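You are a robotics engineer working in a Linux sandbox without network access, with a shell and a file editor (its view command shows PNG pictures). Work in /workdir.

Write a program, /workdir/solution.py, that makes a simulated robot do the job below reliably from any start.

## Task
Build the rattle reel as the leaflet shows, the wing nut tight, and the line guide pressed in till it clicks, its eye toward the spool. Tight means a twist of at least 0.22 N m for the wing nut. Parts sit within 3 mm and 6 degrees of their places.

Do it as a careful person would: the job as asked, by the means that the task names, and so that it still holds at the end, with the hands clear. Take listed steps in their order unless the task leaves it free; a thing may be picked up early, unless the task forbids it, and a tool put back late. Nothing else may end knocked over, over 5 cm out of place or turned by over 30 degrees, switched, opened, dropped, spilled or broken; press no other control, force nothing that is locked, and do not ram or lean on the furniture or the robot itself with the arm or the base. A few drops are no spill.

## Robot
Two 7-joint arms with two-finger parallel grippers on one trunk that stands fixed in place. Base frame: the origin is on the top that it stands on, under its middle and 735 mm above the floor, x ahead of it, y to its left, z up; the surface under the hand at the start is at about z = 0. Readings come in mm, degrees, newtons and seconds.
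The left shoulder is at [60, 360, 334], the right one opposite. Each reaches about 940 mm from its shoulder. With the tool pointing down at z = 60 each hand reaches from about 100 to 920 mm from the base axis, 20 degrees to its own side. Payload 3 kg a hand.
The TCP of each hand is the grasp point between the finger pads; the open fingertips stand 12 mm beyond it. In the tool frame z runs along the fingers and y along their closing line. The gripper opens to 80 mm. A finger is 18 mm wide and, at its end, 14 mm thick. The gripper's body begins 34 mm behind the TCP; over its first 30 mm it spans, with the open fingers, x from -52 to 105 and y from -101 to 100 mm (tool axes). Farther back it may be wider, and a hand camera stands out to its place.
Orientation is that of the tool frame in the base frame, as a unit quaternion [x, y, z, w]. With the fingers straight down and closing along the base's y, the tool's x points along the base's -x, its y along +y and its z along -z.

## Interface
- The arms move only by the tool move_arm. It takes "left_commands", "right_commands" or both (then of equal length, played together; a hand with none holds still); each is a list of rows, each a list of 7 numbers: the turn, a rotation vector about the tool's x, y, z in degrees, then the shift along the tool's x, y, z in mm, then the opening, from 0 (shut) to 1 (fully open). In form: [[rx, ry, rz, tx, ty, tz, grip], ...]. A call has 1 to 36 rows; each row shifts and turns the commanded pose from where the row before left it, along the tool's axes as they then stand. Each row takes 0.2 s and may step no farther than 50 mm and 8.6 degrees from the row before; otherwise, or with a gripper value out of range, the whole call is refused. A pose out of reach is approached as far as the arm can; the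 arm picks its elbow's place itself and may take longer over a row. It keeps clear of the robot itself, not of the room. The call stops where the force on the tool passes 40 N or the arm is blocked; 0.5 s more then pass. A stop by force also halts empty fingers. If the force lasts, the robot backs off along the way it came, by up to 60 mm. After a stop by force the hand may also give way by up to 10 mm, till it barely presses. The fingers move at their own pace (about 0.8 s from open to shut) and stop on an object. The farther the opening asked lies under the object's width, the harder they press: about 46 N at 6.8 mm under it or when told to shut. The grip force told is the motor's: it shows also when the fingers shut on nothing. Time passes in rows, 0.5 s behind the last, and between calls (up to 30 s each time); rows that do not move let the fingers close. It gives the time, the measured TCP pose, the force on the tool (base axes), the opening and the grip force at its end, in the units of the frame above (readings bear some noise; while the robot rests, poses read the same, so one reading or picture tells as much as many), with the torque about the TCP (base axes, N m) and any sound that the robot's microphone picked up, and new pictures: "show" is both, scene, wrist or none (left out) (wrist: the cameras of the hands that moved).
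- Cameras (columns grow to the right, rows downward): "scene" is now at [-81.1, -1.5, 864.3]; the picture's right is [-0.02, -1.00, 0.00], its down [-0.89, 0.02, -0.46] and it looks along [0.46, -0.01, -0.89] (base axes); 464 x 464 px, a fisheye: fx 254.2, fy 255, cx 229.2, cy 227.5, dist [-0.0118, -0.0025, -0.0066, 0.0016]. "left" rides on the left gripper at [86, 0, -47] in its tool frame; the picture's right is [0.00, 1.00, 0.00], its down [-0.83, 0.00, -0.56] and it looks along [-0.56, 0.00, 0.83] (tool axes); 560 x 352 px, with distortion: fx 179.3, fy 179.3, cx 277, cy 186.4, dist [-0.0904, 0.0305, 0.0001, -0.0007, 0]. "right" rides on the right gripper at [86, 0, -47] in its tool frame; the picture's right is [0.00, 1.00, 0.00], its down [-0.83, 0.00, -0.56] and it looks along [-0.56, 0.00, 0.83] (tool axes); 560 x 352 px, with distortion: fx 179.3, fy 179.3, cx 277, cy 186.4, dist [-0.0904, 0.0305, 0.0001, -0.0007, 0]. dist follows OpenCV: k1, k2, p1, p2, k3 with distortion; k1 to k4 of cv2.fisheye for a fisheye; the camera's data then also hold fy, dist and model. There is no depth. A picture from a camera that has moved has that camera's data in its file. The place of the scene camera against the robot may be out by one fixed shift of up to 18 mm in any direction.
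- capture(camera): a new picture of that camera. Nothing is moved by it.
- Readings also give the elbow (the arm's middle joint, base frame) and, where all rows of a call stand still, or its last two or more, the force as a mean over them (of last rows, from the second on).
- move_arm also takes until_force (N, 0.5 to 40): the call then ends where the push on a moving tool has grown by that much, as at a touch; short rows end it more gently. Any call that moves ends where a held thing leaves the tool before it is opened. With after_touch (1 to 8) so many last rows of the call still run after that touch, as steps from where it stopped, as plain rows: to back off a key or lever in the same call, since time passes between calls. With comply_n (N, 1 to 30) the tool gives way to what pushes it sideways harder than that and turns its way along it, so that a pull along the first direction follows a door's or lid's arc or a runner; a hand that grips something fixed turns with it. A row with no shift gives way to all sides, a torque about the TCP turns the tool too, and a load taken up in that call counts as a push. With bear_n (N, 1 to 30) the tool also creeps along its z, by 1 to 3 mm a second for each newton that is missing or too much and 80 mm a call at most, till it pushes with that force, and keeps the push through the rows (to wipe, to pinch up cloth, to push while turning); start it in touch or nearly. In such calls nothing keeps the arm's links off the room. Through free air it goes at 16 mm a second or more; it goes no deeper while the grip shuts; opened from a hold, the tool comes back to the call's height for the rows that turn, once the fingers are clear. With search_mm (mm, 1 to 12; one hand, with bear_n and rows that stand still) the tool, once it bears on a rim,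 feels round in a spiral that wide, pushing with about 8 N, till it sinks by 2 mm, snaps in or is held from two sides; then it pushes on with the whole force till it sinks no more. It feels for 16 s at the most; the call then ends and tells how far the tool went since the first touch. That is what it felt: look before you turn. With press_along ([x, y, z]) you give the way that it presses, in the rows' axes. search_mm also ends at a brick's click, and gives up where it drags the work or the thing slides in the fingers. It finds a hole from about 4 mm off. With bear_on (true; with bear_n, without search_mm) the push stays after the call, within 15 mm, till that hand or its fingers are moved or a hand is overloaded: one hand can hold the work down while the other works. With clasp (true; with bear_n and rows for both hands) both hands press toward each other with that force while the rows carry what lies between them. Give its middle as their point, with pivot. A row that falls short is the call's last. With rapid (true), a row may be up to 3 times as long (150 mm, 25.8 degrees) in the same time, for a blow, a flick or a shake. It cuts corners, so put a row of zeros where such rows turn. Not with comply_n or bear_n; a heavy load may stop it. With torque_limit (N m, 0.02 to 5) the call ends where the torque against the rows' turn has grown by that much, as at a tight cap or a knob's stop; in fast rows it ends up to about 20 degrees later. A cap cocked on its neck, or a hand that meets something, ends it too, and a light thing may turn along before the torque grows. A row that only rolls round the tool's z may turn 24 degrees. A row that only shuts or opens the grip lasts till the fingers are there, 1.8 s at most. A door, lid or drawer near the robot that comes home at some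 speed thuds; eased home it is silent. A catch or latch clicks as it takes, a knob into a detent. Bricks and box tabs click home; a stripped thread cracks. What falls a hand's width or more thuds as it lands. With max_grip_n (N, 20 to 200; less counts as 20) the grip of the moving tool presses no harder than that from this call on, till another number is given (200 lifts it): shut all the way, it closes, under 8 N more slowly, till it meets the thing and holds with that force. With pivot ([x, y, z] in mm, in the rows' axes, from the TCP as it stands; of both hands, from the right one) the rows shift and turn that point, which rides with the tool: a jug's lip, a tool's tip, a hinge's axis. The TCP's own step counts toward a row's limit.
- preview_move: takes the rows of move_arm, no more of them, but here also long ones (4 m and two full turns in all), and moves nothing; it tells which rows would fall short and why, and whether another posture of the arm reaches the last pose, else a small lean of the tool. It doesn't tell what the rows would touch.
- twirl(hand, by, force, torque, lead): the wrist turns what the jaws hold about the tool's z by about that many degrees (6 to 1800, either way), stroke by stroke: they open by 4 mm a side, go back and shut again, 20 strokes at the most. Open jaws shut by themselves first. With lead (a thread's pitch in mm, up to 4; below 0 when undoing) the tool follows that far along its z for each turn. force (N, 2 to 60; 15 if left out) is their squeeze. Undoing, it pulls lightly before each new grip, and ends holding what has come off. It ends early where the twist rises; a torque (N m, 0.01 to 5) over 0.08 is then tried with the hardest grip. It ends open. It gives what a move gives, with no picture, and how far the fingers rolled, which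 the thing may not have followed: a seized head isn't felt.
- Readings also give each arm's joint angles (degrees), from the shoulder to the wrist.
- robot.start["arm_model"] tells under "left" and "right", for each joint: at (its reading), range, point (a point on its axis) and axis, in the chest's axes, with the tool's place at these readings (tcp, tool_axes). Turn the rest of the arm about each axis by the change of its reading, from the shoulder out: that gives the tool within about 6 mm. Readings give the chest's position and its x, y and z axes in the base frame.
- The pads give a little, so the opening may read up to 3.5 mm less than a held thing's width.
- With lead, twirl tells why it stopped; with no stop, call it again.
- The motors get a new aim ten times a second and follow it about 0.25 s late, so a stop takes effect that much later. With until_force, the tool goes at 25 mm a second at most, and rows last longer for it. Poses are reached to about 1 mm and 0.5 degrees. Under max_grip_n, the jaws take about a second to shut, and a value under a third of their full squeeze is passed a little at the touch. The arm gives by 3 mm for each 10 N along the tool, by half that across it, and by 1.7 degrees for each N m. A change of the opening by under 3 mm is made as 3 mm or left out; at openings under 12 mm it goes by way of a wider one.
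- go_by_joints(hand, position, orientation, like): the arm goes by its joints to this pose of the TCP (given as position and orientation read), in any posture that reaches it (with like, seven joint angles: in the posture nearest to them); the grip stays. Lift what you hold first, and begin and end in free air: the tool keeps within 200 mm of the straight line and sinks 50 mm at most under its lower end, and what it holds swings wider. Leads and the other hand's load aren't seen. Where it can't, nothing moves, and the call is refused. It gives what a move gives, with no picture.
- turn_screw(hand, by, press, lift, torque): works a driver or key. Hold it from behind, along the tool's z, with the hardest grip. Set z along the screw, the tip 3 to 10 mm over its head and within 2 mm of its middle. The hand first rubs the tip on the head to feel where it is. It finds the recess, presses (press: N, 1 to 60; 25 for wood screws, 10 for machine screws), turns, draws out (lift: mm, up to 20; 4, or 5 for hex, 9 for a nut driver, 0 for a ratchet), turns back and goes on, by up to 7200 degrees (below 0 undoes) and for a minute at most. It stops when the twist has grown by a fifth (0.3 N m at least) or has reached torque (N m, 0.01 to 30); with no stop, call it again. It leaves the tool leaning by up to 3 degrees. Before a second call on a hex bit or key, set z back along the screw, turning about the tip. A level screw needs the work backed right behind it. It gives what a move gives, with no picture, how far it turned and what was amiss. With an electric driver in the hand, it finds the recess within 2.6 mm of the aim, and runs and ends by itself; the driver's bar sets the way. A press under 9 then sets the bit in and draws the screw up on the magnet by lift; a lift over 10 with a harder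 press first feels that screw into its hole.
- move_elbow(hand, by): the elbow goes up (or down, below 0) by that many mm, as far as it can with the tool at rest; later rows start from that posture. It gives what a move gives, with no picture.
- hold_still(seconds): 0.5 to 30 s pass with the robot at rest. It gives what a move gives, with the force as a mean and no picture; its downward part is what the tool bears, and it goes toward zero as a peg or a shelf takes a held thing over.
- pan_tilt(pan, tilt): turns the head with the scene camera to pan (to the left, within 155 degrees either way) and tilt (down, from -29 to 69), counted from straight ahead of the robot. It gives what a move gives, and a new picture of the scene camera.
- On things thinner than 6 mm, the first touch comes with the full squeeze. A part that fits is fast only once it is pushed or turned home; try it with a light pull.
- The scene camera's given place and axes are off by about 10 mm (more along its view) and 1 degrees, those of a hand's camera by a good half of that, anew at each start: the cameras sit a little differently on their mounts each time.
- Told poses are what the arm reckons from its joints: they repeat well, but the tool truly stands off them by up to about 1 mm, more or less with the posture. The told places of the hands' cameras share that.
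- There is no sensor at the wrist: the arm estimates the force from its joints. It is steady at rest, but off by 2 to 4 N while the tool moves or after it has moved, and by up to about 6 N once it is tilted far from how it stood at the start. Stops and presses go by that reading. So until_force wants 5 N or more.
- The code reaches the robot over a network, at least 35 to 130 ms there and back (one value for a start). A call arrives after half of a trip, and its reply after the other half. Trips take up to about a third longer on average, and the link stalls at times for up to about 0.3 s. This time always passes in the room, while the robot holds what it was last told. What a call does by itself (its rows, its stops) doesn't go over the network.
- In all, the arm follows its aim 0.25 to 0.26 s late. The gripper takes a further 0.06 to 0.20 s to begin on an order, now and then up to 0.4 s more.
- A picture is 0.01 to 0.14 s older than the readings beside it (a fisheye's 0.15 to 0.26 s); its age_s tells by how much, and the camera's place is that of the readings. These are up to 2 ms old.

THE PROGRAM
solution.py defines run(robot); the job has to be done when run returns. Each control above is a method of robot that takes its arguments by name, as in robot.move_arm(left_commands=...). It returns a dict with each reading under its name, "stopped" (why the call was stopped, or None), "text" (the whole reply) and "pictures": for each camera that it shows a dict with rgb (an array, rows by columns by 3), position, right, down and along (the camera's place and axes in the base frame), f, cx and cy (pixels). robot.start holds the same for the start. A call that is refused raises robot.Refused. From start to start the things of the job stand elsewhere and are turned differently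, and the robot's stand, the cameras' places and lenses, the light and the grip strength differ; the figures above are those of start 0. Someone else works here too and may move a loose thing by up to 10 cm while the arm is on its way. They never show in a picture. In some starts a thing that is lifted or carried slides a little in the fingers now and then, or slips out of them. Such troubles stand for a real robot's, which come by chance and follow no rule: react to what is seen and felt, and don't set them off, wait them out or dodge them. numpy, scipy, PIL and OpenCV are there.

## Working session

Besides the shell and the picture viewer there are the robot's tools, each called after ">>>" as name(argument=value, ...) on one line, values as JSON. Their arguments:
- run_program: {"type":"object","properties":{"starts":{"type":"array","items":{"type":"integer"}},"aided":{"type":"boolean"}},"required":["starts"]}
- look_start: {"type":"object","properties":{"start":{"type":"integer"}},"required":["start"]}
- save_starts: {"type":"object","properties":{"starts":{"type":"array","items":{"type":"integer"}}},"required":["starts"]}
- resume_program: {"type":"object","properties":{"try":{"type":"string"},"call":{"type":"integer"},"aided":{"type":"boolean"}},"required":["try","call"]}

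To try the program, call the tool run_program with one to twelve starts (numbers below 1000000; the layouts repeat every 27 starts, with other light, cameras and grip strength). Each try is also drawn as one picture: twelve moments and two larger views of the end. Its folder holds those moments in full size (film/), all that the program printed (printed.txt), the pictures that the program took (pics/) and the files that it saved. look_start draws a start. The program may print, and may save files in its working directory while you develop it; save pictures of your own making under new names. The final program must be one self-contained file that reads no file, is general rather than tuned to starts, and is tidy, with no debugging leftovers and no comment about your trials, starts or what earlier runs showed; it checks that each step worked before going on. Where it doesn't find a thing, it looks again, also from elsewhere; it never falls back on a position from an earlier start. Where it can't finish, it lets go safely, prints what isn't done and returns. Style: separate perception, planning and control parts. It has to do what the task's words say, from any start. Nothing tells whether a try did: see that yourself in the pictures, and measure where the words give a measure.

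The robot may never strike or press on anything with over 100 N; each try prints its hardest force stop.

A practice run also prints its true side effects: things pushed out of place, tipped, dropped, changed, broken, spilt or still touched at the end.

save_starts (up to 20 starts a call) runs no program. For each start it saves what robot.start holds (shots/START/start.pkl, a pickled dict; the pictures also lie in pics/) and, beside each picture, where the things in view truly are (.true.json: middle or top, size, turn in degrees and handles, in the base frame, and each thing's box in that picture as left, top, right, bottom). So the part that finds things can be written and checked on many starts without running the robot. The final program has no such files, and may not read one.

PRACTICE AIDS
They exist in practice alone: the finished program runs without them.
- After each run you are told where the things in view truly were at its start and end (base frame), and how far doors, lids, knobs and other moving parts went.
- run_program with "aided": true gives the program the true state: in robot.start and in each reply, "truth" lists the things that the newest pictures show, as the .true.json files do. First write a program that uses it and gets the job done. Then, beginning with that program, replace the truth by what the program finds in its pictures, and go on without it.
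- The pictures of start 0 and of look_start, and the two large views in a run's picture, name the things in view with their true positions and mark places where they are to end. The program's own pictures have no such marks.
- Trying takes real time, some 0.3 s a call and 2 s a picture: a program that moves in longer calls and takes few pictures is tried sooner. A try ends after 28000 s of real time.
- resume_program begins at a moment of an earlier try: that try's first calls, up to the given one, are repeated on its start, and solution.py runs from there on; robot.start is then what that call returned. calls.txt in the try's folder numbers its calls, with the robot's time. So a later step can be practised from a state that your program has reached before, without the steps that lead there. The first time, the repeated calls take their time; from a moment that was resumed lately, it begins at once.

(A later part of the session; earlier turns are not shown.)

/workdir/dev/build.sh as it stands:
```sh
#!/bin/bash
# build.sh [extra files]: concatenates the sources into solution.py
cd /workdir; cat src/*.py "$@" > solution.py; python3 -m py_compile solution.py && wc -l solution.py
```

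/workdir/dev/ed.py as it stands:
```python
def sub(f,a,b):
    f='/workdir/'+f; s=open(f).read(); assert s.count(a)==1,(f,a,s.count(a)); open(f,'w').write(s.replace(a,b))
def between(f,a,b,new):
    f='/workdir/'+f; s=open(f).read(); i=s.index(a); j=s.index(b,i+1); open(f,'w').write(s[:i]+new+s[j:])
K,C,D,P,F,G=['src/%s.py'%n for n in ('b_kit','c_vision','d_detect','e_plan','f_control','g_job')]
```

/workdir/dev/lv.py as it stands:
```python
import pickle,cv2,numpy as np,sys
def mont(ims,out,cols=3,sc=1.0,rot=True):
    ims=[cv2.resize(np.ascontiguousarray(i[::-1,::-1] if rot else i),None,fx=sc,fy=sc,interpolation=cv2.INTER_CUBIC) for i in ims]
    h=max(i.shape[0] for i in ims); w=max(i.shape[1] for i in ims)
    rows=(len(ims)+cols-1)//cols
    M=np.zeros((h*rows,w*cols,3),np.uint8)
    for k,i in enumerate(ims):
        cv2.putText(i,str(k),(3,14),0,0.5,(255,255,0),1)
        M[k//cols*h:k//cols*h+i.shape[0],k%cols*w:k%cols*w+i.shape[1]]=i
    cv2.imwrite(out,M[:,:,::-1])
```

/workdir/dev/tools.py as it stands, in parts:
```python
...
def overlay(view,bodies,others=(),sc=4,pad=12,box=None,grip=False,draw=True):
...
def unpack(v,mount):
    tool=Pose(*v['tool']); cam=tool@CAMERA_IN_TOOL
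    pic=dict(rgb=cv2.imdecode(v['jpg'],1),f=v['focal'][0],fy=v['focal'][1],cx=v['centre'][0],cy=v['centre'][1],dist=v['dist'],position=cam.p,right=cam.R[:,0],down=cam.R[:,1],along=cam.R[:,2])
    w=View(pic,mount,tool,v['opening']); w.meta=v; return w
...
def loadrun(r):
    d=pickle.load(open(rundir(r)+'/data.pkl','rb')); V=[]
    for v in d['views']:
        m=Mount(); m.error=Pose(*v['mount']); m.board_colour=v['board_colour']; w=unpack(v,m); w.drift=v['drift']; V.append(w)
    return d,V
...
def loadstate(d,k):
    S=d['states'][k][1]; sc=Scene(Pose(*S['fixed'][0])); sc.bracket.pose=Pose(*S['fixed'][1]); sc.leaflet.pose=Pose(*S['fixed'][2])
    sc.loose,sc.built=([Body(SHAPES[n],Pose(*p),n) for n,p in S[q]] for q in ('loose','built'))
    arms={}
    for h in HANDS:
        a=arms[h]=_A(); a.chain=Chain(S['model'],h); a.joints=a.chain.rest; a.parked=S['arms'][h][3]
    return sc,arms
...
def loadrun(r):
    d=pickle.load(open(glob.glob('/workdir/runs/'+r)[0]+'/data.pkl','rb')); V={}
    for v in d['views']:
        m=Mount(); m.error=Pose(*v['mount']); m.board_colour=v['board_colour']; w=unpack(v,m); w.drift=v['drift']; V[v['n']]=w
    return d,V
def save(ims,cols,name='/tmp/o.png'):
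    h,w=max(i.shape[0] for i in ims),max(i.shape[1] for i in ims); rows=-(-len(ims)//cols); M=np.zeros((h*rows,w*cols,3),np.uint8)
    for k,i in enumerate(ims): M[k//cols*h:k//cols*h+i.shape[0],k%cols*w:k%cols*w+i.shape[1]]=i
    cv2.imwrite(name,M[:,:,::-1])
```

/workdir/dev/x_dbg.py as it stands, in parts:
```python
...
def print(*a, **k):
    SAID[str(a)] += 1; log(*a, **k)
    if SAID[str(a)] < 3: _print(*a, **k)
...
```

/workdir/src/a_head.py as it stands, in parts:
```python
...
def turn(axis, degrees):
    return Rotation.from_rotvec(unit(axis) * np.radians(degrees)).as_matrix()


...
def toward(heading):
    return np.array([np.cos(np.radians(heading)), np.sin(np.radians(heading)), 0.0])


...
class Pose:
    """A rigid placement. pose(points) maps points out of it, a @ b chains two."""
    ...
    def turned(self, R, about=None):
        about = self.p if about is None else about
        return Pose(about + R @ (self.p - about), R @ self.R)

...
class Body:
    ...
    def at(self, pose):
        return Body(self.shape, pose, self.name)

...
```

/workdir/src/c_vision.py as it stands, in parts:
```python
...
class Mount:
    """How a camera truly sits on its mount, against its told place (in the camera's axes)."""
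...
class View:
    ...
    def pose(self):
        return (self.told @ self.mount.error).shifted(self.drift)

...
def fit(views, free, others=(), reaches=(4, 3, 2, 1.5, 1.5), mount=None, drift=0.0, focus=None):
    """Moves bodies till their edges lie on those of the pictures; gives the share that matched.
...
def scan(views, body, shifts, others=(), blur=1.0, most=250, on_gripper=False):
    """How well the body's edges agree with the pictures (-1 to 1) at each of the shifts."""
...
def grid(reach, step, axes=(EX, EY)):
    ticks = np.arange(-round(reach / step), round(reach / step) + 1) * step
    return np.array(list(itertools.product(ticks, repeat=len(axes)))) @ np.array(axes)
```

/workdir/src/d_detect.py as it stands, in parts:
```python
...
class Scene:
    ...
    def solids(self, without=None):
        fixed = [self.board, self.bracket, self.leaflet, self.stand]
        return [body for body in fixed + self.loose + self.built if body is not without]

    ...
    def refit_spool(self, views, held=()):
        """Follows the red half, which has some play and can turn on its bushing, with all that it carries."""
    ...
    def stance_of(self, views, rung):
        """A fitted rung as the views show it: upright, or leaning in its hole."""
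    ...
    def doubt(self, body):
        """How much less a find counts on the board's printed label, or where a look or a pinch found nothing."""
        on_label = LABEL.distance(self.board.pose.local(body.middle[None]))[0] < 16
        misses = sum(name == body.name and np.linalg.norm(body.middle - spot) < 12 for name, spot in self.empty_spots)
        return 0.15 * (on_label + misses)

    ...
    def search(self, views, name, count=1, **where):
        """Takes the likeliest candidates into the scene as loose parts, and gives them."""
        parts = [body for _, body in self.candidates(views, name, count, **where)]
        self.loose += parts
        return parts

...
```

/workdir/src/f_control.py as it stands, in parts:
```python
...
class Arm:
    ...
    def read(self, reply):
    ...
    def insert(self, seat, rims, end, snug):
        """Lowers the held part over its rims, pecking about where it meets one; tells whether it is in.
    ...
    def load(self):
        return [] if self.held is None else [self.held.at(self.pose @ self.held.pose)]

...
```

View /tmp/o.png

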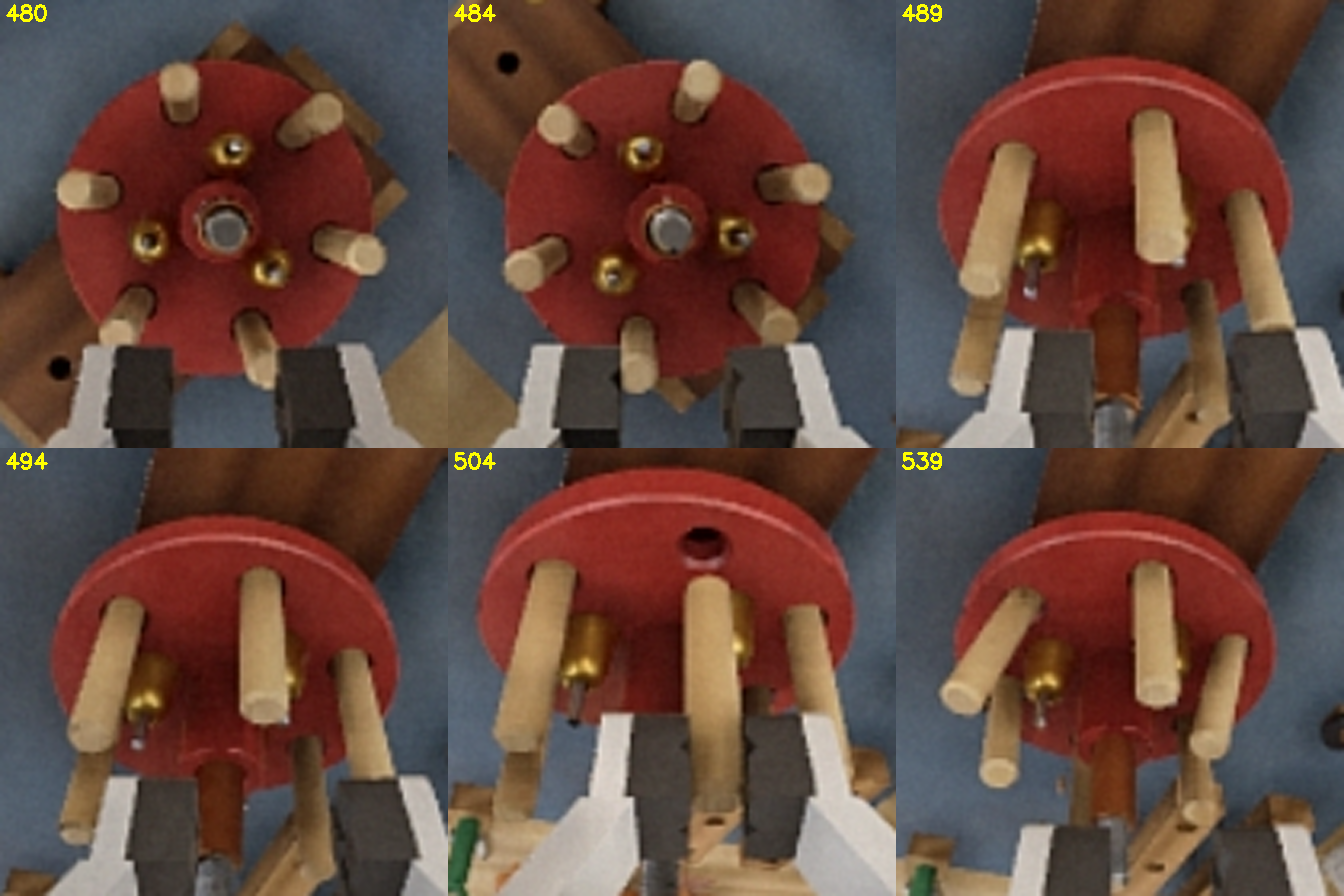

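```bash
cd /workdir; grep -n -B9 -A22 "doesn't stand" runs/064_start314/log.txt | cut -c1-170; cat dev/off.py; sed -n 1,60p dev/tools.py
```

```text
74- take l c0.5 lean 9 hd -15>-58 fall 0 agr 0.25 moved [ 0.2 -0.1  0. ] w 9.0/10
75- held 0.90 end 3.0 d [-0.2 -0.2 -1.5] [ 0.3  1.6 -0. ] off [ 0.7 -0.4 -1.3] yaw -163.6
76- seen True 0.90 n96 [-0.1 -0.4  1.6] true (array([ 0.8, -1.8,  0.1]), -88.0, 0)
77-11 place_part rung call 483 t 870 short 4
78- take l c0.4 lean 10 hd -45>-59 fall 0 agr 0.22 moved [ 0.2 -0.3  0. ] w 9.0/10
79- held 0.87 end 3.0 d [ 0.   0.1 -0.8] [-0.   1.2  0. ] off [ 0.8 -0.4 -1.3] yaw -165.7
80- seen True 0.93 n96 [-0.2 -0.2  1.4] true (array([-0.1, -1. ,  0.2]), -61.0, 0)
81-12 place_part cream half call 503 t 898 short 4
82-  stance 0.89 7 2
83:Trying again: a rung doesn't stand upright.
84-11 place_part rung call 511 t 907 short 4
85- search rung 1 []
86- take l c0.9 lean -2 hd -150>-134 fall 0 agr 0.00 moved [-0.2  0.5  0. ] w 9.0/10
87- held 0.56 end 3.0 d [ 0.1 -0.1 -0.4] [0.2 0.2 0. ] off [ 0.3 -0.3 -1.2] yaw -165.0
88- seen True 0.67 n96 [-0.  -0.1  0.4] true (array([-0.2,  0.2, -0.1]), -1.0, 0)
89-12 place_part cream half call 531 t 937 short 4
90-  stance 0.85 0 2
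91-  stance 0.84 0 2
92-  stance 0.90 0 2
93-  stance 0.96 0 2
94-  stance 0.92 1 2
95-  stance 0.79 0 2
96- take l c0.1 lean 0 hd -113>-112 fall 0 agr 0.88 moved [ 0.5  0.3 -0.1] w 23.7/26
97- held 0.77 end 0.0 d [-0.2 -0.  -0.2] [-0.2 -0.2  0. ] off [ 0.1  0.  -1.3] yaw -165.0
98- seen True 0.75 n441 [-0.1  0.  -0.3] true (array([ 0.2,  0.1, -0.1]), -45.0, 0)
99-13 place_part washer call 559 t 977 short 4
100- take l c0.6 lean 0 hd -120>-90 fall 4 agr 0.73 moved [ 0. -0.  0.] w 24.0/26
101- held 0.87 end 3.9 d [-0.2 -0.1 -0.1] [-0.   1.6  0. ] off [ 0.2 -0.4 -1.5] 
102- seen True 0.85 n104 [ 0.2 -0.7 -0.6] true (array([-0.5, -0.9, -0.4]), -16.0, 0)
103-14 place_part wing nut call 579 t 1001 short 4
104- take l c1.5 lean 0 hd -152>-75 fall 0 agr 0.66 moved [-0.7 -0.4  0. ] w 17.0/18
105- held 0.67 end 1.5 d [-0.2 -0.  -0.9] [ 0.1 -0.7  0.1] off [ 0.3 -0.4 -1. ] 
import sys,time; sys.path.insert(0,'dev')
from tools import *
from tools import _A
def builder(run,k):
    d=pickle.load(open(glob.glob('runs/'+run)[0]+'/data.pkl','rb')); sc,arms=loadstate(d,k)
    for h in arms: arms[h].hand=h
    B=Builder.__new__(Builder); B.scene=sc; B.arms=list(arms.values()); B.rig=_A(); B.rig.arms=arms; B.scout=_A(); B.scout.last_seen={}; B.balks=Counter(); B.shove=lambda part: setattr(B,"shoved",shoves(part,sc,B.arms)); return B
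def show(C,goal,n=4):
    for i in range(n):
        T=C.best()
        if T is None: print('  none'); break
        a,b=C.part.pose@T.grip.pose,T.seat@T.grip.pose
        print('  ','direct' if C.goal is goal else 'aside',T.hand,'c%.1f'%T.cost,'pick hd %.0f'%twist_of(a.R),a.axis,'place',b.p.round(),'hd %.0f'%twist_of(b.R),b.axis,'tilt %.0f'%T.seat.tilt); C.reject(T,False)
import pickle,sys,glob,os
from lv import mont
exec(''.join(open(f).read() for f in sorted(glob.glob('/workdir/src/*.py'))))
np.set_printoptions(precision=2,suppress=True,linewidth=160)
def overlay(view,bodies,others=(),sc=4,pad=12,box=None,grip=False,draw=True):
    E=[visible_edges(view,b,[*bodies,*others],grip)[1] for b in bodies]; A=np.vstack(E)
    if box is None:
        if not len(A): return np.zeros((20,20,3),np.uint8)
        lo=np.maximum(A.min(0)-pad,0).astype(int); hi=np.minimum(A.max(0)+pad,view.rgb.shape[1::-1]).astype(int)
    else: lo,hi=np.array(box[:2]),np.array(box[2:])
    if sc>20: sc=sc/max(hi-lo)
    im=cv2.resize(view.rgb[lo[1]:hi[1],lo[0]:hi[0]],None,fx=sc,fy=sc,interpolation=cv2.INTER_CUBIC)
    if draw:
      for e,col in zip(E,itertools.cycle([(0,255,0),(0,255,255),(255,0,255)])):
        for q in (e-lo+0.5)*sc-0.5: cv2.circle(im,(int(q[0]*16),int(q[1]*16)),10,col,-1,cv2.LINE_AA,4)
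    return im
def old_views():
    M={h:Mount() for h in HANDS}
    for h,d in [('left',[2.69,-2.22,-3.37]),('right',[3.66,2.7,-1])]:
        M[h].error=Pose(np.array(d)@CAMERA_IN_TOOL.R,Rotation.from_rotvec([-.5,.28,-.28],degrees=True).as_matrix())
    out=[]
    for f in ['005','006']:
        out.append([View(v['pic'],M[v['h']],Pose(*v['pose']),v['w']) for v in pickle.load(open(f'/workdir/runs/{f}_start0/views.pkl','rb'))])
    return M,out[0],out[1]
def measure(views,make,dims,pose,sig,reaches=(5,4,3,2,2,1.5,1.5),others=(),dsig=2.0,drift=0.3,fixed=()):
    """joint fit of dimensions and pose"""
    keys=[k for k in dims if k not in fixed]; dims=dict(dims); body=Body(make(**dims),pose); n=len(keys)
    S=np.r_[np.full(n,dsig),np.array(sig)*[1,1,1,.01745,.01745,.01745],np.full(3*len(views),drift)]; tot=np.zeros(len(S))
    for reach in reaches:
        JJ=[];MM=[];WW=[]
        for v,view in enumerate(views):
            eye=body.pose.local(view.eye); P0=body.pose(body.shape.edges(eye)[0])
            pts,px,nr,dk=visible_edges(view,body,others)
            if not len(pts): continue
            idx=np.array([np.abs(P0-p).sum(1).argmin() for p in pts])
            m,w=match_edges(view,px,nr,dk,reach)
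            g=np.stack([((view.project(pts+0.05*e)[0]-px)*nr).sum(1)/0.05 for e in np.eye(3)],1)
            J=np.zeros((len(pts),len(S)))
            for i,k in enumerate(keys):
                for h in (1e-5,-1e-5):
                    P1=body.pose(make(**{**dims,k:dims[k]+h}).edges(eye)[0])
                    if len(P1)==len(P0): J[:,i]=((P1-P0)[idx]*g).sum(1)/h; break
            J[:,n:n+6]=np.c_[g,np.cross(pts-body.pose.p,g)]; J[:,n+6+3*v:n+9+3*v]=-g
            JJ.append(J*S);MM.append(m);WW.append(w)
        J,m,w0=np.vstack(JJ),np.concatenate(MM),np.concatenate(WW); st=np.zeros(len(S))
        for sc in (.7*reach,.5*reach,.35*reach,.3*reach):
            w=w0/(1+((m-J@st)/sc)**2)**2/.49; H=J.T@(J*w[:,None])+np.eye(len(S)); st=np.linalg.solve(H,J.T@(w*m)-tot)
        tot+=st; d=st*S
        for i,k in enumerate(keys): dims[k]+=d[i]
        body=Body(make(**dims),body.pose.turned(Rotation.from_rotvec(d[n+3:n+6]).as_matrix()).shifted(d[n:n+3]))
        for v,view in enumerate(views): view.drift=view.drift+d[n+6+3*v:n+9+3*v]
    sd=np.sqrt(np.diag(np.linalg.inv(H)))*S
    print(' '.join('%s=%.2f(%.2f)'%(k,dims[k],sd[i]) for i,k in enumerate(keys)),'| p',body.pose.p,'yaw %.2f tilt %.2f'%(body.pose.yaw,body.pose.tilt),'share %.2f'%np.mean(w0*(np.abs(m-J@st)<.7)))
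    return body
NAMES = {"spool spacer": "spacer", "spool bushing": "bushing", "red spool half": "red half", "cream spool half": "cream half", "reel bell": "bell", "spool rung": "rung", "drag washer": "washer", "wing nut": "wing nut", "line guide": "guide"}
def unpack(v,mount):
    tool=Pose(*v['tool']); cam=tool@CAMERA_IN_TOOL
    pic=dict(rgb=cv2.imdecode(v['jpg'],1),f=v['focal'][0],fy=v['focal'][1],cx=v['centre'][0],cy=v['centre'][1],dist=v['dist'],position=cam.p,right=cam.R[:,0],down=cam.R[:,1],along=cam.R[:,2])
    w=View(pic,mount,tool,v['opening']); w.meta=v; return w
def load(f):
```

```bash
cd /workdir; sed -n 60,120p dev/tools.py; cat > dev/t.py <<'E'
from off import *
d,V=loadrun('064_start314')
sc,arms=loadstate(d,'c503')
vs=[v for v in V if 503<v.meta['n']<=511]
print([v.meta['n'] for v in vs])
for v in vs:
    for t in v.meta['truth']:
        if 'rung' in t['name']: print(t['centre'],t['tilt'],end='; ')
    print()
sc.refit_spool(vs)
ims=[]
rungs=[b for b in sc.built if b.name=='rung']
seen=[]
for r in rungs:
    s,b=sc.stance_of(vs,r); print(r.pose.p,s,b.pose.tilt); seen.append(b)
for v in vs: ims+= [overlay(v,seen,sc.solids(),sc=600),overlay(v,seen,sc.solids(),sc=600,draw=False)]
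save(ims,2)
E
python3 -c "import sys,os;sys.path.insert(0,'dev');exec(open('dev/t.py').read())"
```

```text
def load(f):
    d=pickle.load(open(f,'rb')); M={h:Mount() for h in HANDS}
    return d,M,[unpack(v,M[v['hand']]) for v in d['views']]
def show_mount(m): return 't',(CAMERA_IN_TOOL.R@m.error.p).round(2),'r',Rotation.from_matrix(m.error.R).as_rotvec(degrees=True).round(2)
def cal(s):
    d,M,V=load(f'/workdir/runs/010_start{s}/data.pkl'); c=pickle.load(open('/workdir/dev/cal.pkl','rb'))[s]
    for h in HANDS: M[h].error=Pose(*c[0][h])
    for v,dr in zip(V,c[1]): v.drift=dr
    sc=Scene(Pose(*c[2])); sc.bracket.pose=Pose(*c[3]); return d,sc,V
STARTS=[0,2,3,7,8,9,12,21,23,24]
def crop(v,c,r,size=260):
    px=v.project(np.array([c],float))[0][0]; rr=r*179/np.linalg.norm(v.eye-c)*1.1
    m=np.array([[size/2/rr,0,size/2-px[0]*size/2/rr],[0,size/2/rr,size/2-px[1]*size/2/rr]])
    return cv2.warpAffine(v.rgb,m,(size,size),flags=cv2.INTER_CUBIC),m
def cropover(v,body,r,size=260,others=(),c=None):
    im,m=crop(v,body.pose([0,0,body.shape.skin(50)[:,2].max()/2]) if c is None else c,r,size)
    for q in visible_edges(v,body,others)[1]@m[:,:2].T+m[:,2]: cv2.circle(im,(int(q[0]*16),int(q[1]*16)),12,(0,255,0),-1,cv2.LINE_AA,4)
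    return im
def true_bodies(d):
    out=[]
    for t in d['truth']:
        if t['name'] in NAMES:
            n=NAMES[t['name']]; b=Body(SHAPES[n],upright([*t['centre'][:2],t['centre'][2]-t['size'][2]/2],t['yaw']),n); b.t=t
            if t['tilt']<3: b.pose.p[2]=t['foot_top_z'][0]
            out.append(b)
    return out
def rundir(r): return glob.glob('/workdir/runs/%03d_start*'%int(r))[0]
def loadrun(r):
    d=pickle.load(open(rundir(r)+'/data.pkl','rb')); V=[]
    for v in d['views']:
        m=Mount(); m.error=Pose(*v['mount']); m.board_colour=v['board_colour']; w=unpack(v,m); w.drift=v['drift']; V.append(w)
    return d,V
class _A: pass
def loadstate(d,k):
    S=d['states'][k][1]; sc=Scene(Pose(*S['fixed'][0])); sc.bracket.pose=Pose(*S['fixed'][1]); sc.leaflet.pose=Pose(*S['fixed'][2])
    sc.loose,sc.built=([Body(SHAPES[n],Pose(*p),n) for n,p in S[q]] for q in ('loose','built'))
    arms={}
    for h in HANDS:
        a=arms[h]=_A(); a.chain=Chain(S['model'],h); a.joints=a.chain.rest; a.parked=S['arms'][h][3]
    return sc,arms
def heldbody(v):
    n,p,R=v.meta['held']; return Body(SHAPES[n],v.tool.shifted(v.drift)@Pose(p,R),n)
def loadrun(r):
    d=pickle.load(open(glob.glob('/workdir/runs/'+r)[0]+'/data.pkl','rb')); V={}
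    for v in d['views']:
        m=Mount(); m.error=Pose(*v['mount']); m.board_colour=v['board_colour']; w=unpack(v,m); w.drift=v['drift']; V[v['n']]=w
    return d,V
def save(ims,cols,name='/tmp/o.png'):
    h,w=max(i.shape[0] for i in ims),max(i.shape[1] for i in ims); rows=-(-len(ims)//cols); M=np.zeros((h*rows,w*cols,3),np.uint8)
    for k,i in enumerate(ims): M[k//cols*h:k//cols*h+i.shape[0],k%cols*w:k%cols*w+i.shape[1]]=i
    cv2.imwrite(name,M[:,:,::-1])Traceback (most recent call last):
  File "<string>", line 1, in <module>
    import sys,os;sys.path.insert(0,'dev');exec(open('dev/t.py').read())
                                           ~~~~^^^^^^^^^^^^^^^^^^^^^^^^^
  File "<string>", line 4, in <module>
AttributeError: 'int' object has no attribute 'meta'
```

View /tmp/o.png

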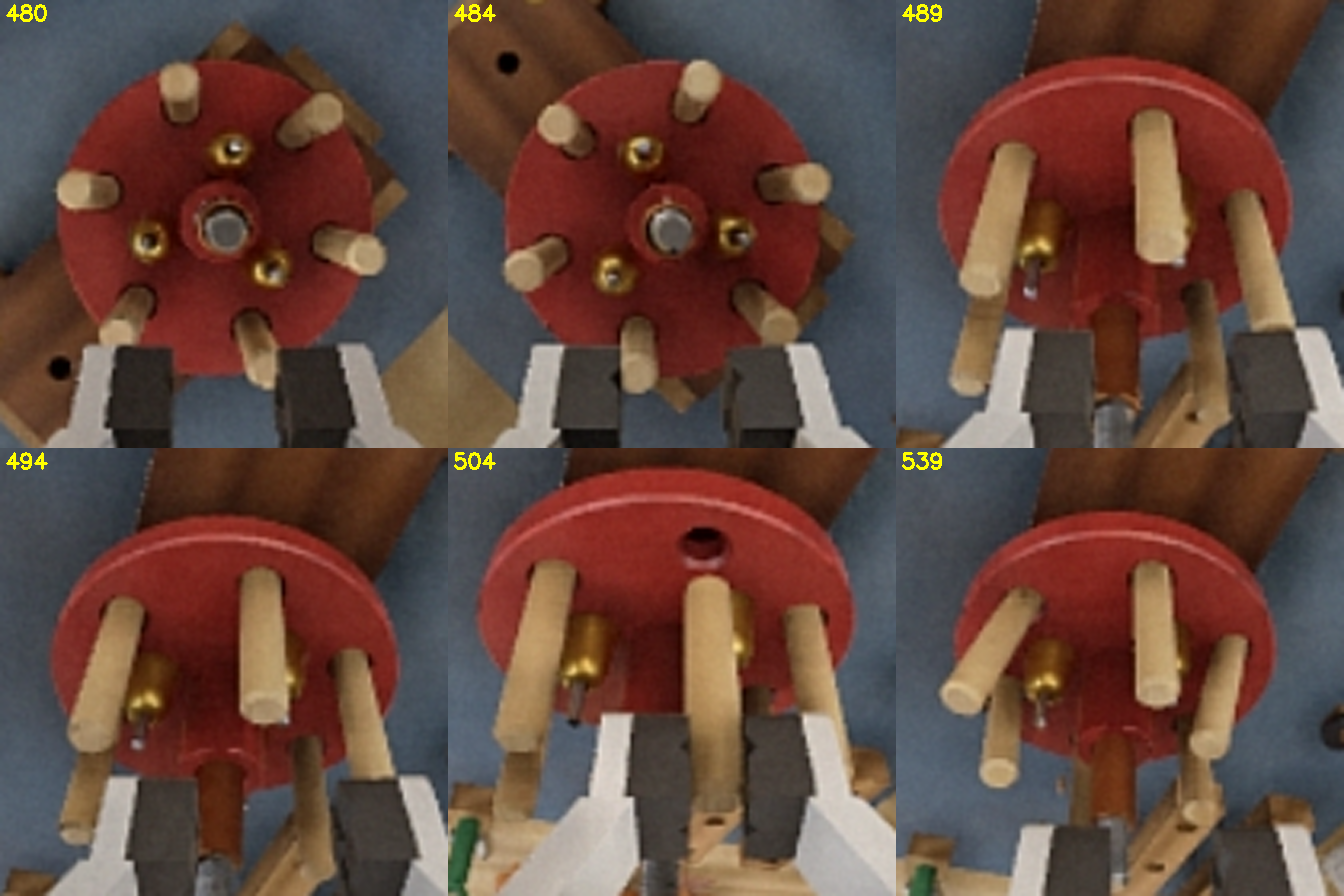

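```bash
cd /workdir; cat > dev/t.py <<'E'
from off import *
import re
DATA=[]
for f in sorted(glob.glob('runs/0[3-6]*/log.txt')):
    L=open(f).read().split('\n'); run=f.split('/')[1]
    calls=[int(re.search(r'call (\d+)',l)[1]) for i,l in enumerate(L[:-1]) if 'place_part cream half' in l and 'stance' in L[i+1]]
    if not calls or not os.path.exists(f'runs/{run}/data.pkl'): continue
    d,V=loadrun(run)
    for c in calls:
        if 'c%d'%c not in d['states']: continue
        vs=[V[n] for n in sorted(V) if n>c][:2]
        for v in vs: v.fields={}
        try: sc,arms=loadstate(d,'c%d'%c)
        except Exception as e: print(run,e); continue
        DATA.append((run,c,d['states']['c%d'%c],[v.meta for v in vs]))
        sc.refit_spool(vs); out=[]
        for r in [b for b in sc.built if b.name=='rung']:
            s,b=sc.stance_of(vs,r)
            T=[t for v in vs for t in (v.meta['truth'] or []) if 'rung' in t['name'] and np.linalg.norm(np.array(t['centre'])-r.middle)<15]
            out.append('%.2f/%.0f/%s'%(s,b.pose.tilt,T[0]['tilt'] if T else '?'))
        print(run,c,*out,flush=True)
pickle.dump(DATA,open('dev/stance.pkl','wb'))
E
python3 -c "import sys,os;sys.path.insert(0,'dev');exec(open('dev/t.py').read())"
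```

```text
030_start6 361 0.98/1/0 0.79/0/0 0.85/1/0 0.88/0/0 0.93/0/0 0.98/0/0
037_start2 331 0.94/0/0 0.93/1/0 0.68/0/0 0.71/0/0 0.73/1/0 0.91/1/0
037_start7 298 0.95/0/0 0.98/0/0 0.85/0/0 0.88/0/0 0.89/14/15 0.97/1/0
037_start7 322 0.86/0/0 0.96/0/0 0.94/0/0 0.94/0/0 0.97/0/0 0.77/0/0
038_start23 290 0.89/1/0 0.84/0/0 0.86/1/0 0.97/1/0 0.86/1/0 0.77/0/0
039_start23 290 0.89/1/0 0.91/0/0 0.81/1/0 0.93/0/0 0.86/0/0 0.72/0/0
040_start23 290 0.84/1/0 0.96/0/0 0.93/0/0 0.92/0/0 0.86/1/0 0.72/0/0
041_start23 290 0.81/0/0 0.73/0/0 0.90/1/0 0.80/0/0 0.69/0/0 0.76/0/0
046_start147 261 0.92/0/0 0.71/1/0 0.82/0/0 0.86/1/0 0.94/1/0 0.92/0/0
046_start156 326 0.86/0/0 0.74/0/0 0.93/0/0 0.84/1/0 0.91/0/0 0.99/1/0
046_start158 296 0.96/1/0 0.92/1/0 0.94/13/13 0.88/1/0 0.95/1/0 0.93/1/0
046_start158 319 0.93/0/0 0.97/0/0 0.99/0/0 0.97/1/0 0.90/1/0 0.93/1/0
048_start139 328 0.90/2/1 0.68/1/0 0.85/1/2 0.91/1/1 0.96/2/1 0.89/1/0
048_start143 401 0.76/1/0 0.91/1/0 0.75/0/0 0.85/1/0 0.89/1/0 0.88/0/0
048_start144 325 0.96/0/0 0.95/1/0 0.98/1/0 0.98/0/0 0.94/0/0 0.97/1/0
052_start217 356 0.94/1/0 0.73/1/0 0.82/1/0 0.80/1/0 0.83/1/0 0.83/2/0
052_start218 387 0.94/1/0 0.88/0/0 0.85/0/0 0.94/0/0 0.94/0/0 0.95/0/0
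052_start219 328 0.86/0/0 0.95/0/0 0.94/0/0 0.91/0/0 0.90/0/0 0.96/0/0
052_start221 364 0.96/0/0 0.96/0/0 0.82/0/0 0.90/0/0 0.97/0/0 0.96/0/0
052_start223 345 0.93/1/0 0.92/0/0 0.86/1/0 0.87/0/0 0.93/0/0 0.96/0/0
052_start226 302 0.95/1/0 0.91/0/0 0.92/1/0 0.98/1/1 0.90/1/0 0.91/0/0
052_start228 362 0.94/0/0 0.85/1/0 0.70/0/0 0.93/0/0 0.85/1/0 0.93/1/0
052_start229 356 0.92/0/0 0.92/1/0 0.96/1/0 0.90/0/0 0.93/1/0 0.97/0/0
052_start233 636 0.88/0/0 0.91/0/0 0.95/1/1 0.95/0/0 0.88/1/0 0.97/0/0
057_start216 372 0.83/0/0 0.93/0/0 0.90/0/0 0.94/1/0 0.96/1/0 0.91/1/0
057_start220 403 0.92/1/0 0.84/0/0 0.82/2/0 0.92/1/0 0.93/1/0 0.90/1/0
057_start227 371 0.73/0/0 0.70/1/0 0.75/0/0 0.87/5/0 0.58/0/0 0.74/0/0
057_start230 358 0.87/1/0 0.81/0/0 0.75/0/0 0.83/4/0 0.89/0/0 0.88/1/0
057_start231 361 0.93/0/0 0.94/0/0 0.82/0/0 0.66/1/0 0.73/0/0 0.81/0/0
057_start232 496 0.87/0/0 0.92/0/0 0.95/0/0 0.93/0/0 0.94/0/0 0.95/0/180
057_start234 328 0.78/0/0 0.94/0/0 0.90/0/0 0.94/0/0 0.82/0/0 0.94/1/0
057_start235 520 0.91/0/0 0.84/0/0 0.85/0/0 0.93/0/0 0.83/0/0 0.94/0/0
057_start236 368 0.90/1/0 0.83/0/0 0.80/2/0 0.61/1/0 0.77/1/0 0.92/1/0
057_start240 445 0.95/1/0 0.84/0/0 0.76/0/0 0.90/0/0 0.81/0/0 0.92/0/0
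057_start241 410 0.92/1/0 0.87/1/0 0.89/0/0 0.70/0/0 0.94/1/0 0.94/0/0
058_start224 405 0.98/0/0 0.94/0/0 0.98/1/0 0.94/0/0 0.97/0/0 0.98/0/0
058_start237 366 0.95/0/0 0.92/0/0 0.90/1/0 0.89/0/0 0.81/1/0 0.89/0/0
058_start238 440 0.97/1/0 0.91/1/0 0.93/1/0 0.87/1/0 0.94/1/0 0.85/1/0
058_start239 393 0.88/1/0 0.97/0/0 0.95/0/0 0.95/0/0 0.94/0/0 0.96/0/0
058_start243 380 0.82/0/0 0.89/1/0 0.80/0/0 0.76/0/0 0.80/1/0 0.97/0/0
058_start244 373 0.93/1/0 0.77/0/0 0.81/4/0 0.87/0/0 0.87/0/0 0.78/0/0
058_start245 362 0.93/1/0 0.83/5/0 0.77/0/0 0.87/1/0 0.89/0/0 0.96/0/0
058_start246 369 0.83/11/10 0.89/15/15 0.87/0/0 0.97/1/0 0.93/0/0 0.82/0/0
058_start246 397 0.85/16/17 0.88/1/0 0.96/0/0 0.94/0/0 0.92/1/0 0.92/0/0
058_start246 425 0.90/0/0 0.89/0/0 0.95/0/0 0.73/1/0 0.91/0/0 0.89/0/0
063_start297 826 0.87/0/0 0.78/0/0 0.69/1/0 0.84/0/0 0.82/0/0 0.86/0/0
063_start298 466 0.95/0/0 0.77/1/0 0.77/2/0 0.79/0/0 0.74/1/0 0.93/1/0
063_start299 418 0.86/0/0 0.95/0/0 0.97/0/0 0.94/0/0 0.96/0/0 0.95/1/0
063_start300 382 0.97/0/0 0.88/1/0 0.86/2/0 0.93/0/0 0.96/0/0 0.93/1/0
063_start301 407 0.97/1/0 0.95/1/0 0.95/1/0 0.99/0/0 0.96/1/0 0.93/0/0
063_start302 387 0.93/1/0 0.97/0/0 0.93/0/0 0.98/0/0 0.98/0/0 0.88/0/0
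063_start303 407 0.98/1/0 0.98/0/0 0.95/1/0 0.92/0/0 0.93/0/0 0.92/1/0
063_start304 386 0.83/1/0 0.90/0/0 0.80/0/0 0.77/1/0 0.82/0/0 0.83/1/0
063_start305 384 0.80/0/0 0.81/4/0 0.83/1/0 0.95/0/0 0.84/0/0 0.84/0/0
063_start306 332 0.95/1/0 0.91/0/0 0.81/2/0 0.97/1/0 0.96/1/0 0.92/0/0
063_start307 382 0.94/1/0 0.84/0/0 0.85/1/0 0.86/1/0 0.84/0/0 0.89/0/0
063_start308 446 0.74/0/0 0.89/1/0 0.75/0/0 0.83/1/0 0.92/0/0 0.85/0/0
064_start309 348 0.92/0/0 0.87/0/0 0.89/3/0 0.98/0/0 0.83/0/0 0.91/1/0
064_start311 345 0.97/0/0 0.99/0/0 0.94/0/0 0.98/0/0 0.90/0/0 0.88/0/0
064_start312 362 0.82/0/0 0.85/0/0 0.94/2/0 0.70/0/0 0.96/0/0 0.88/1/0
064_start313 386 0.95/0/0 0.96/0/0 0.86/1/0 0.81/0/0 0.97/0/0 0.82/0/0
064_start314 503 0.89/7/0 0.93/0/0 0.91/0/0 0.96/1/0 0.80/0/0 0.89/0/0
064_start314 531 0.85/0/0 0.83/0/0 0.90/0/0 0.96/0/0 0.92/1/0 0.80/0/0
064_start315 330 0.94/1/0 0.93/0/0 0.85/0/0 0.99/1/0 0.94/0/0 0.98/1/0
064_start316 355 0.91/0/0 0.83/5/0 0.87/1/0 0.85/0/0 0.94/0/0 0.81/2/0
064_start317 395 0.79/0/0 0.97/1/0 0.99/0/0 0.87/1/0 0.94/1/0 0.95/0/0
064_start318 391 0.94/0/0 0.81/1/0 0.93/2/0 0.79/1/0 0.74/0/0 0.97/0/0
064_start319 417 0.96/0/0 0.92/0/0 0.84/2/0 0.96/0/0 0.98/0/0 0.96/0/0
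064_start320 405 0.90/0/0 0.97/0/0 0.86/0/0 0.93/1/0 0.96/0/0 0.93/0/0
```

```bash
cd /workdir; cat > dev/t.py <<'E'
from off import *
DATA=pickle.load(open('dev/stance.pkl','rb'))
rows=[]
for run,c,st,metas in DATA:
    sc,arms=loadstate({'states':{0:st}},0); vs=[]
    for v in metas:
        m=Mount(); m.error=Pose(*v['mount']); m.board_colour=v['board_colour']; w=unpack(v,m); w.drift=v['drift']; vs.append(w)
    sc.refit_spool(vs)
    for rung in [b for b in sc.built if b.name=='rung']:
        others, pivot = sc.solids(rung), rung.pose([0, 0, 4])
        tries = [rung.at(rung.pose)] + [rung.at(rung.pose.turned(turn(toward(way), lean), pivot)) for lean in (10, 15) for way in range(0, 360, 15)]
        scores = np.array([scan(vs, body, grid(1, 1), others).max() for body in tries])
        ks=[0,*(1+np.argsort(-scores[1:])[:2])]
        sh=[fit(vs, [(tries[k], (0.5, 0.5, 0.5, 2, 2, 0), Pose(pivot))], others) for k in ks]
        after=[scan(vs, tries[k], grid(0.5, 0.5), others).max() for k in ks]
        T=[t for v in vs for t in (v.meta['truth'] or []) if 'rung' in t['name'] and np.linalg.norm(np.array(t['centre'])-rung.middle)<15]
        j=1+int(np.argmax(sh[1:]))
        rows.append((run,T[0]['tilt']%180,sh[0],tries[0].pose.tilt,sh[j],tries[ks[j]].pose.tilt,after[0],after[j]))
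f=lambda r:print('%s true %d up %.2f/%.0f lean %.2f/%.0f  scan up %.2f lean %.2f'%r)
for r in rows:
    if r[1]>4: f(r)
print()
R=[r for r in rows if r[1]<=4 and r[5]>5]
for r in sorted(R,key=lambda r:r[2]-r[4])[:8]: f(r)
print()
for r in sorted(R,key=lambda r:r[6]-r[7])[:8]: f(r)
print(max(r[3] for r in rows if r[1]<=4), min(r[2] for r in rows if r[1]<=4))
E
python3 -c "import sys,os;sys.path.insert(0,'dev');exec(open('dev/t.py').read())"
```

```text
037_start7 true 15 up 0.38/1 lean 0.91/14  scan up -0.08 lean 0.64
046_start158 true 13 up 0.40/2 lean 0.94/13  scan up 0.15 lean 0.73
058_start246 true 10 up 0.32/2 lean 0.83/11  scan up -0.08 lean 0.59
058_start246 true 15 up 0.37/0 lean 0.92/16  scan up -0.03 lean 0.74
058_start246 true 17 up 0.41/1 lean 0.85/16  scan up -0.04 lean 0.79

058_start246 true 0 up 0.73/1 lean 0.87/8  scan up 0.65 lean 0.25
064_start312 true 0 up 0.70/0 lean 0.78/7  scan up 0.66 lean 0.48
063_start305 true 0 up 0.80/0 lean 0.87/8  scan up 0.52 lean 0.46
037_start7 true 0 up 0.77/0 lean 0.84/11  scan up 0.58 lean 0.48
052_start217 true 0 up 0.73/1 lean 0.79/7  scan up 0.55 lean 0.44
064_start319 true 0 up 0.84/2 lean 0.86/6  scan up 0.34 lean 0.29
037_start7 true 0 up 0.86/0 lean 0.87/8  scan up 0.69 lean 0.56
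063_start308 true 0 up 0.74/0 lean 0.75/7  scan up 0.67 lean 0.42

064_start309 true 0 up 0.89/3 lean 0.66/10  scan up 0.27 lean 0.29
058_start237 true 0 up 0.89/0 lean 0.53/13  scan up 0.49 lean 0.51
057_start241 true 0 up 0.70/0 lean 0.57/14  scan up 0.33 lean 0.33
064_start317 true 0 up 0.99/0 lean 0.81/10  scan up 0.46 lean 0.45
064_start318 true 0 up 0.93/2 lean 0.91/7  scan up 0.50 lean 0.49
057_start236 true 0 up 0.80/2 lean 0.79/10  scan up 0.36 lean 0.35
037_start2 true 0 up 0.68/0 lean 0.55/11  scan up 0.42 lean 0.40
058_start246 true 0 up 0.89/0 lean 0.28/14  scan up 0.45 lean 0.43
2.6060738927624643 0.5838165283203125
```

```bash
cd /workdir; python3 - <<'E'
import sys; sys.path.insert(0,'dev')
from ed import *
between(D,'    def stance_of(self, views, rung):','    def doubt(self, body):','''    def stance_of(self, views, rung):
        """A fitted rung as the views show it: upright, unless leaning in its hole matches clearly better."""
        others, pivot, standing = self.solids(rung), rung.pose([0, 0, 4]), rung.at(rung.pose)
        leaning = [rung.at(rung.pose.turned(turn(toward(way), lean), pivot))
                   for lean in (10, 15) for way in range(0, 360, 15)]
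        scores = np.array([scan(views, body, grid(1, 1), others).max() for body in leaning])
        tries = [standing, *(leaning[k] for k in np.argsort(-scores)[:2])]
        shares = [fit(views, [(body, (0.5, 0.5, 0.5, 2, 2, 0), Pose(pivot))], others) for body in tries]
        return max(zip(shares, tries), key=lambda item: item[0] - 0.28 * (item[1] is not standing))

''')
E
dev/build.sh dev/rec.py dev/x_dbg.py
```

```text
2714 solution.py
```

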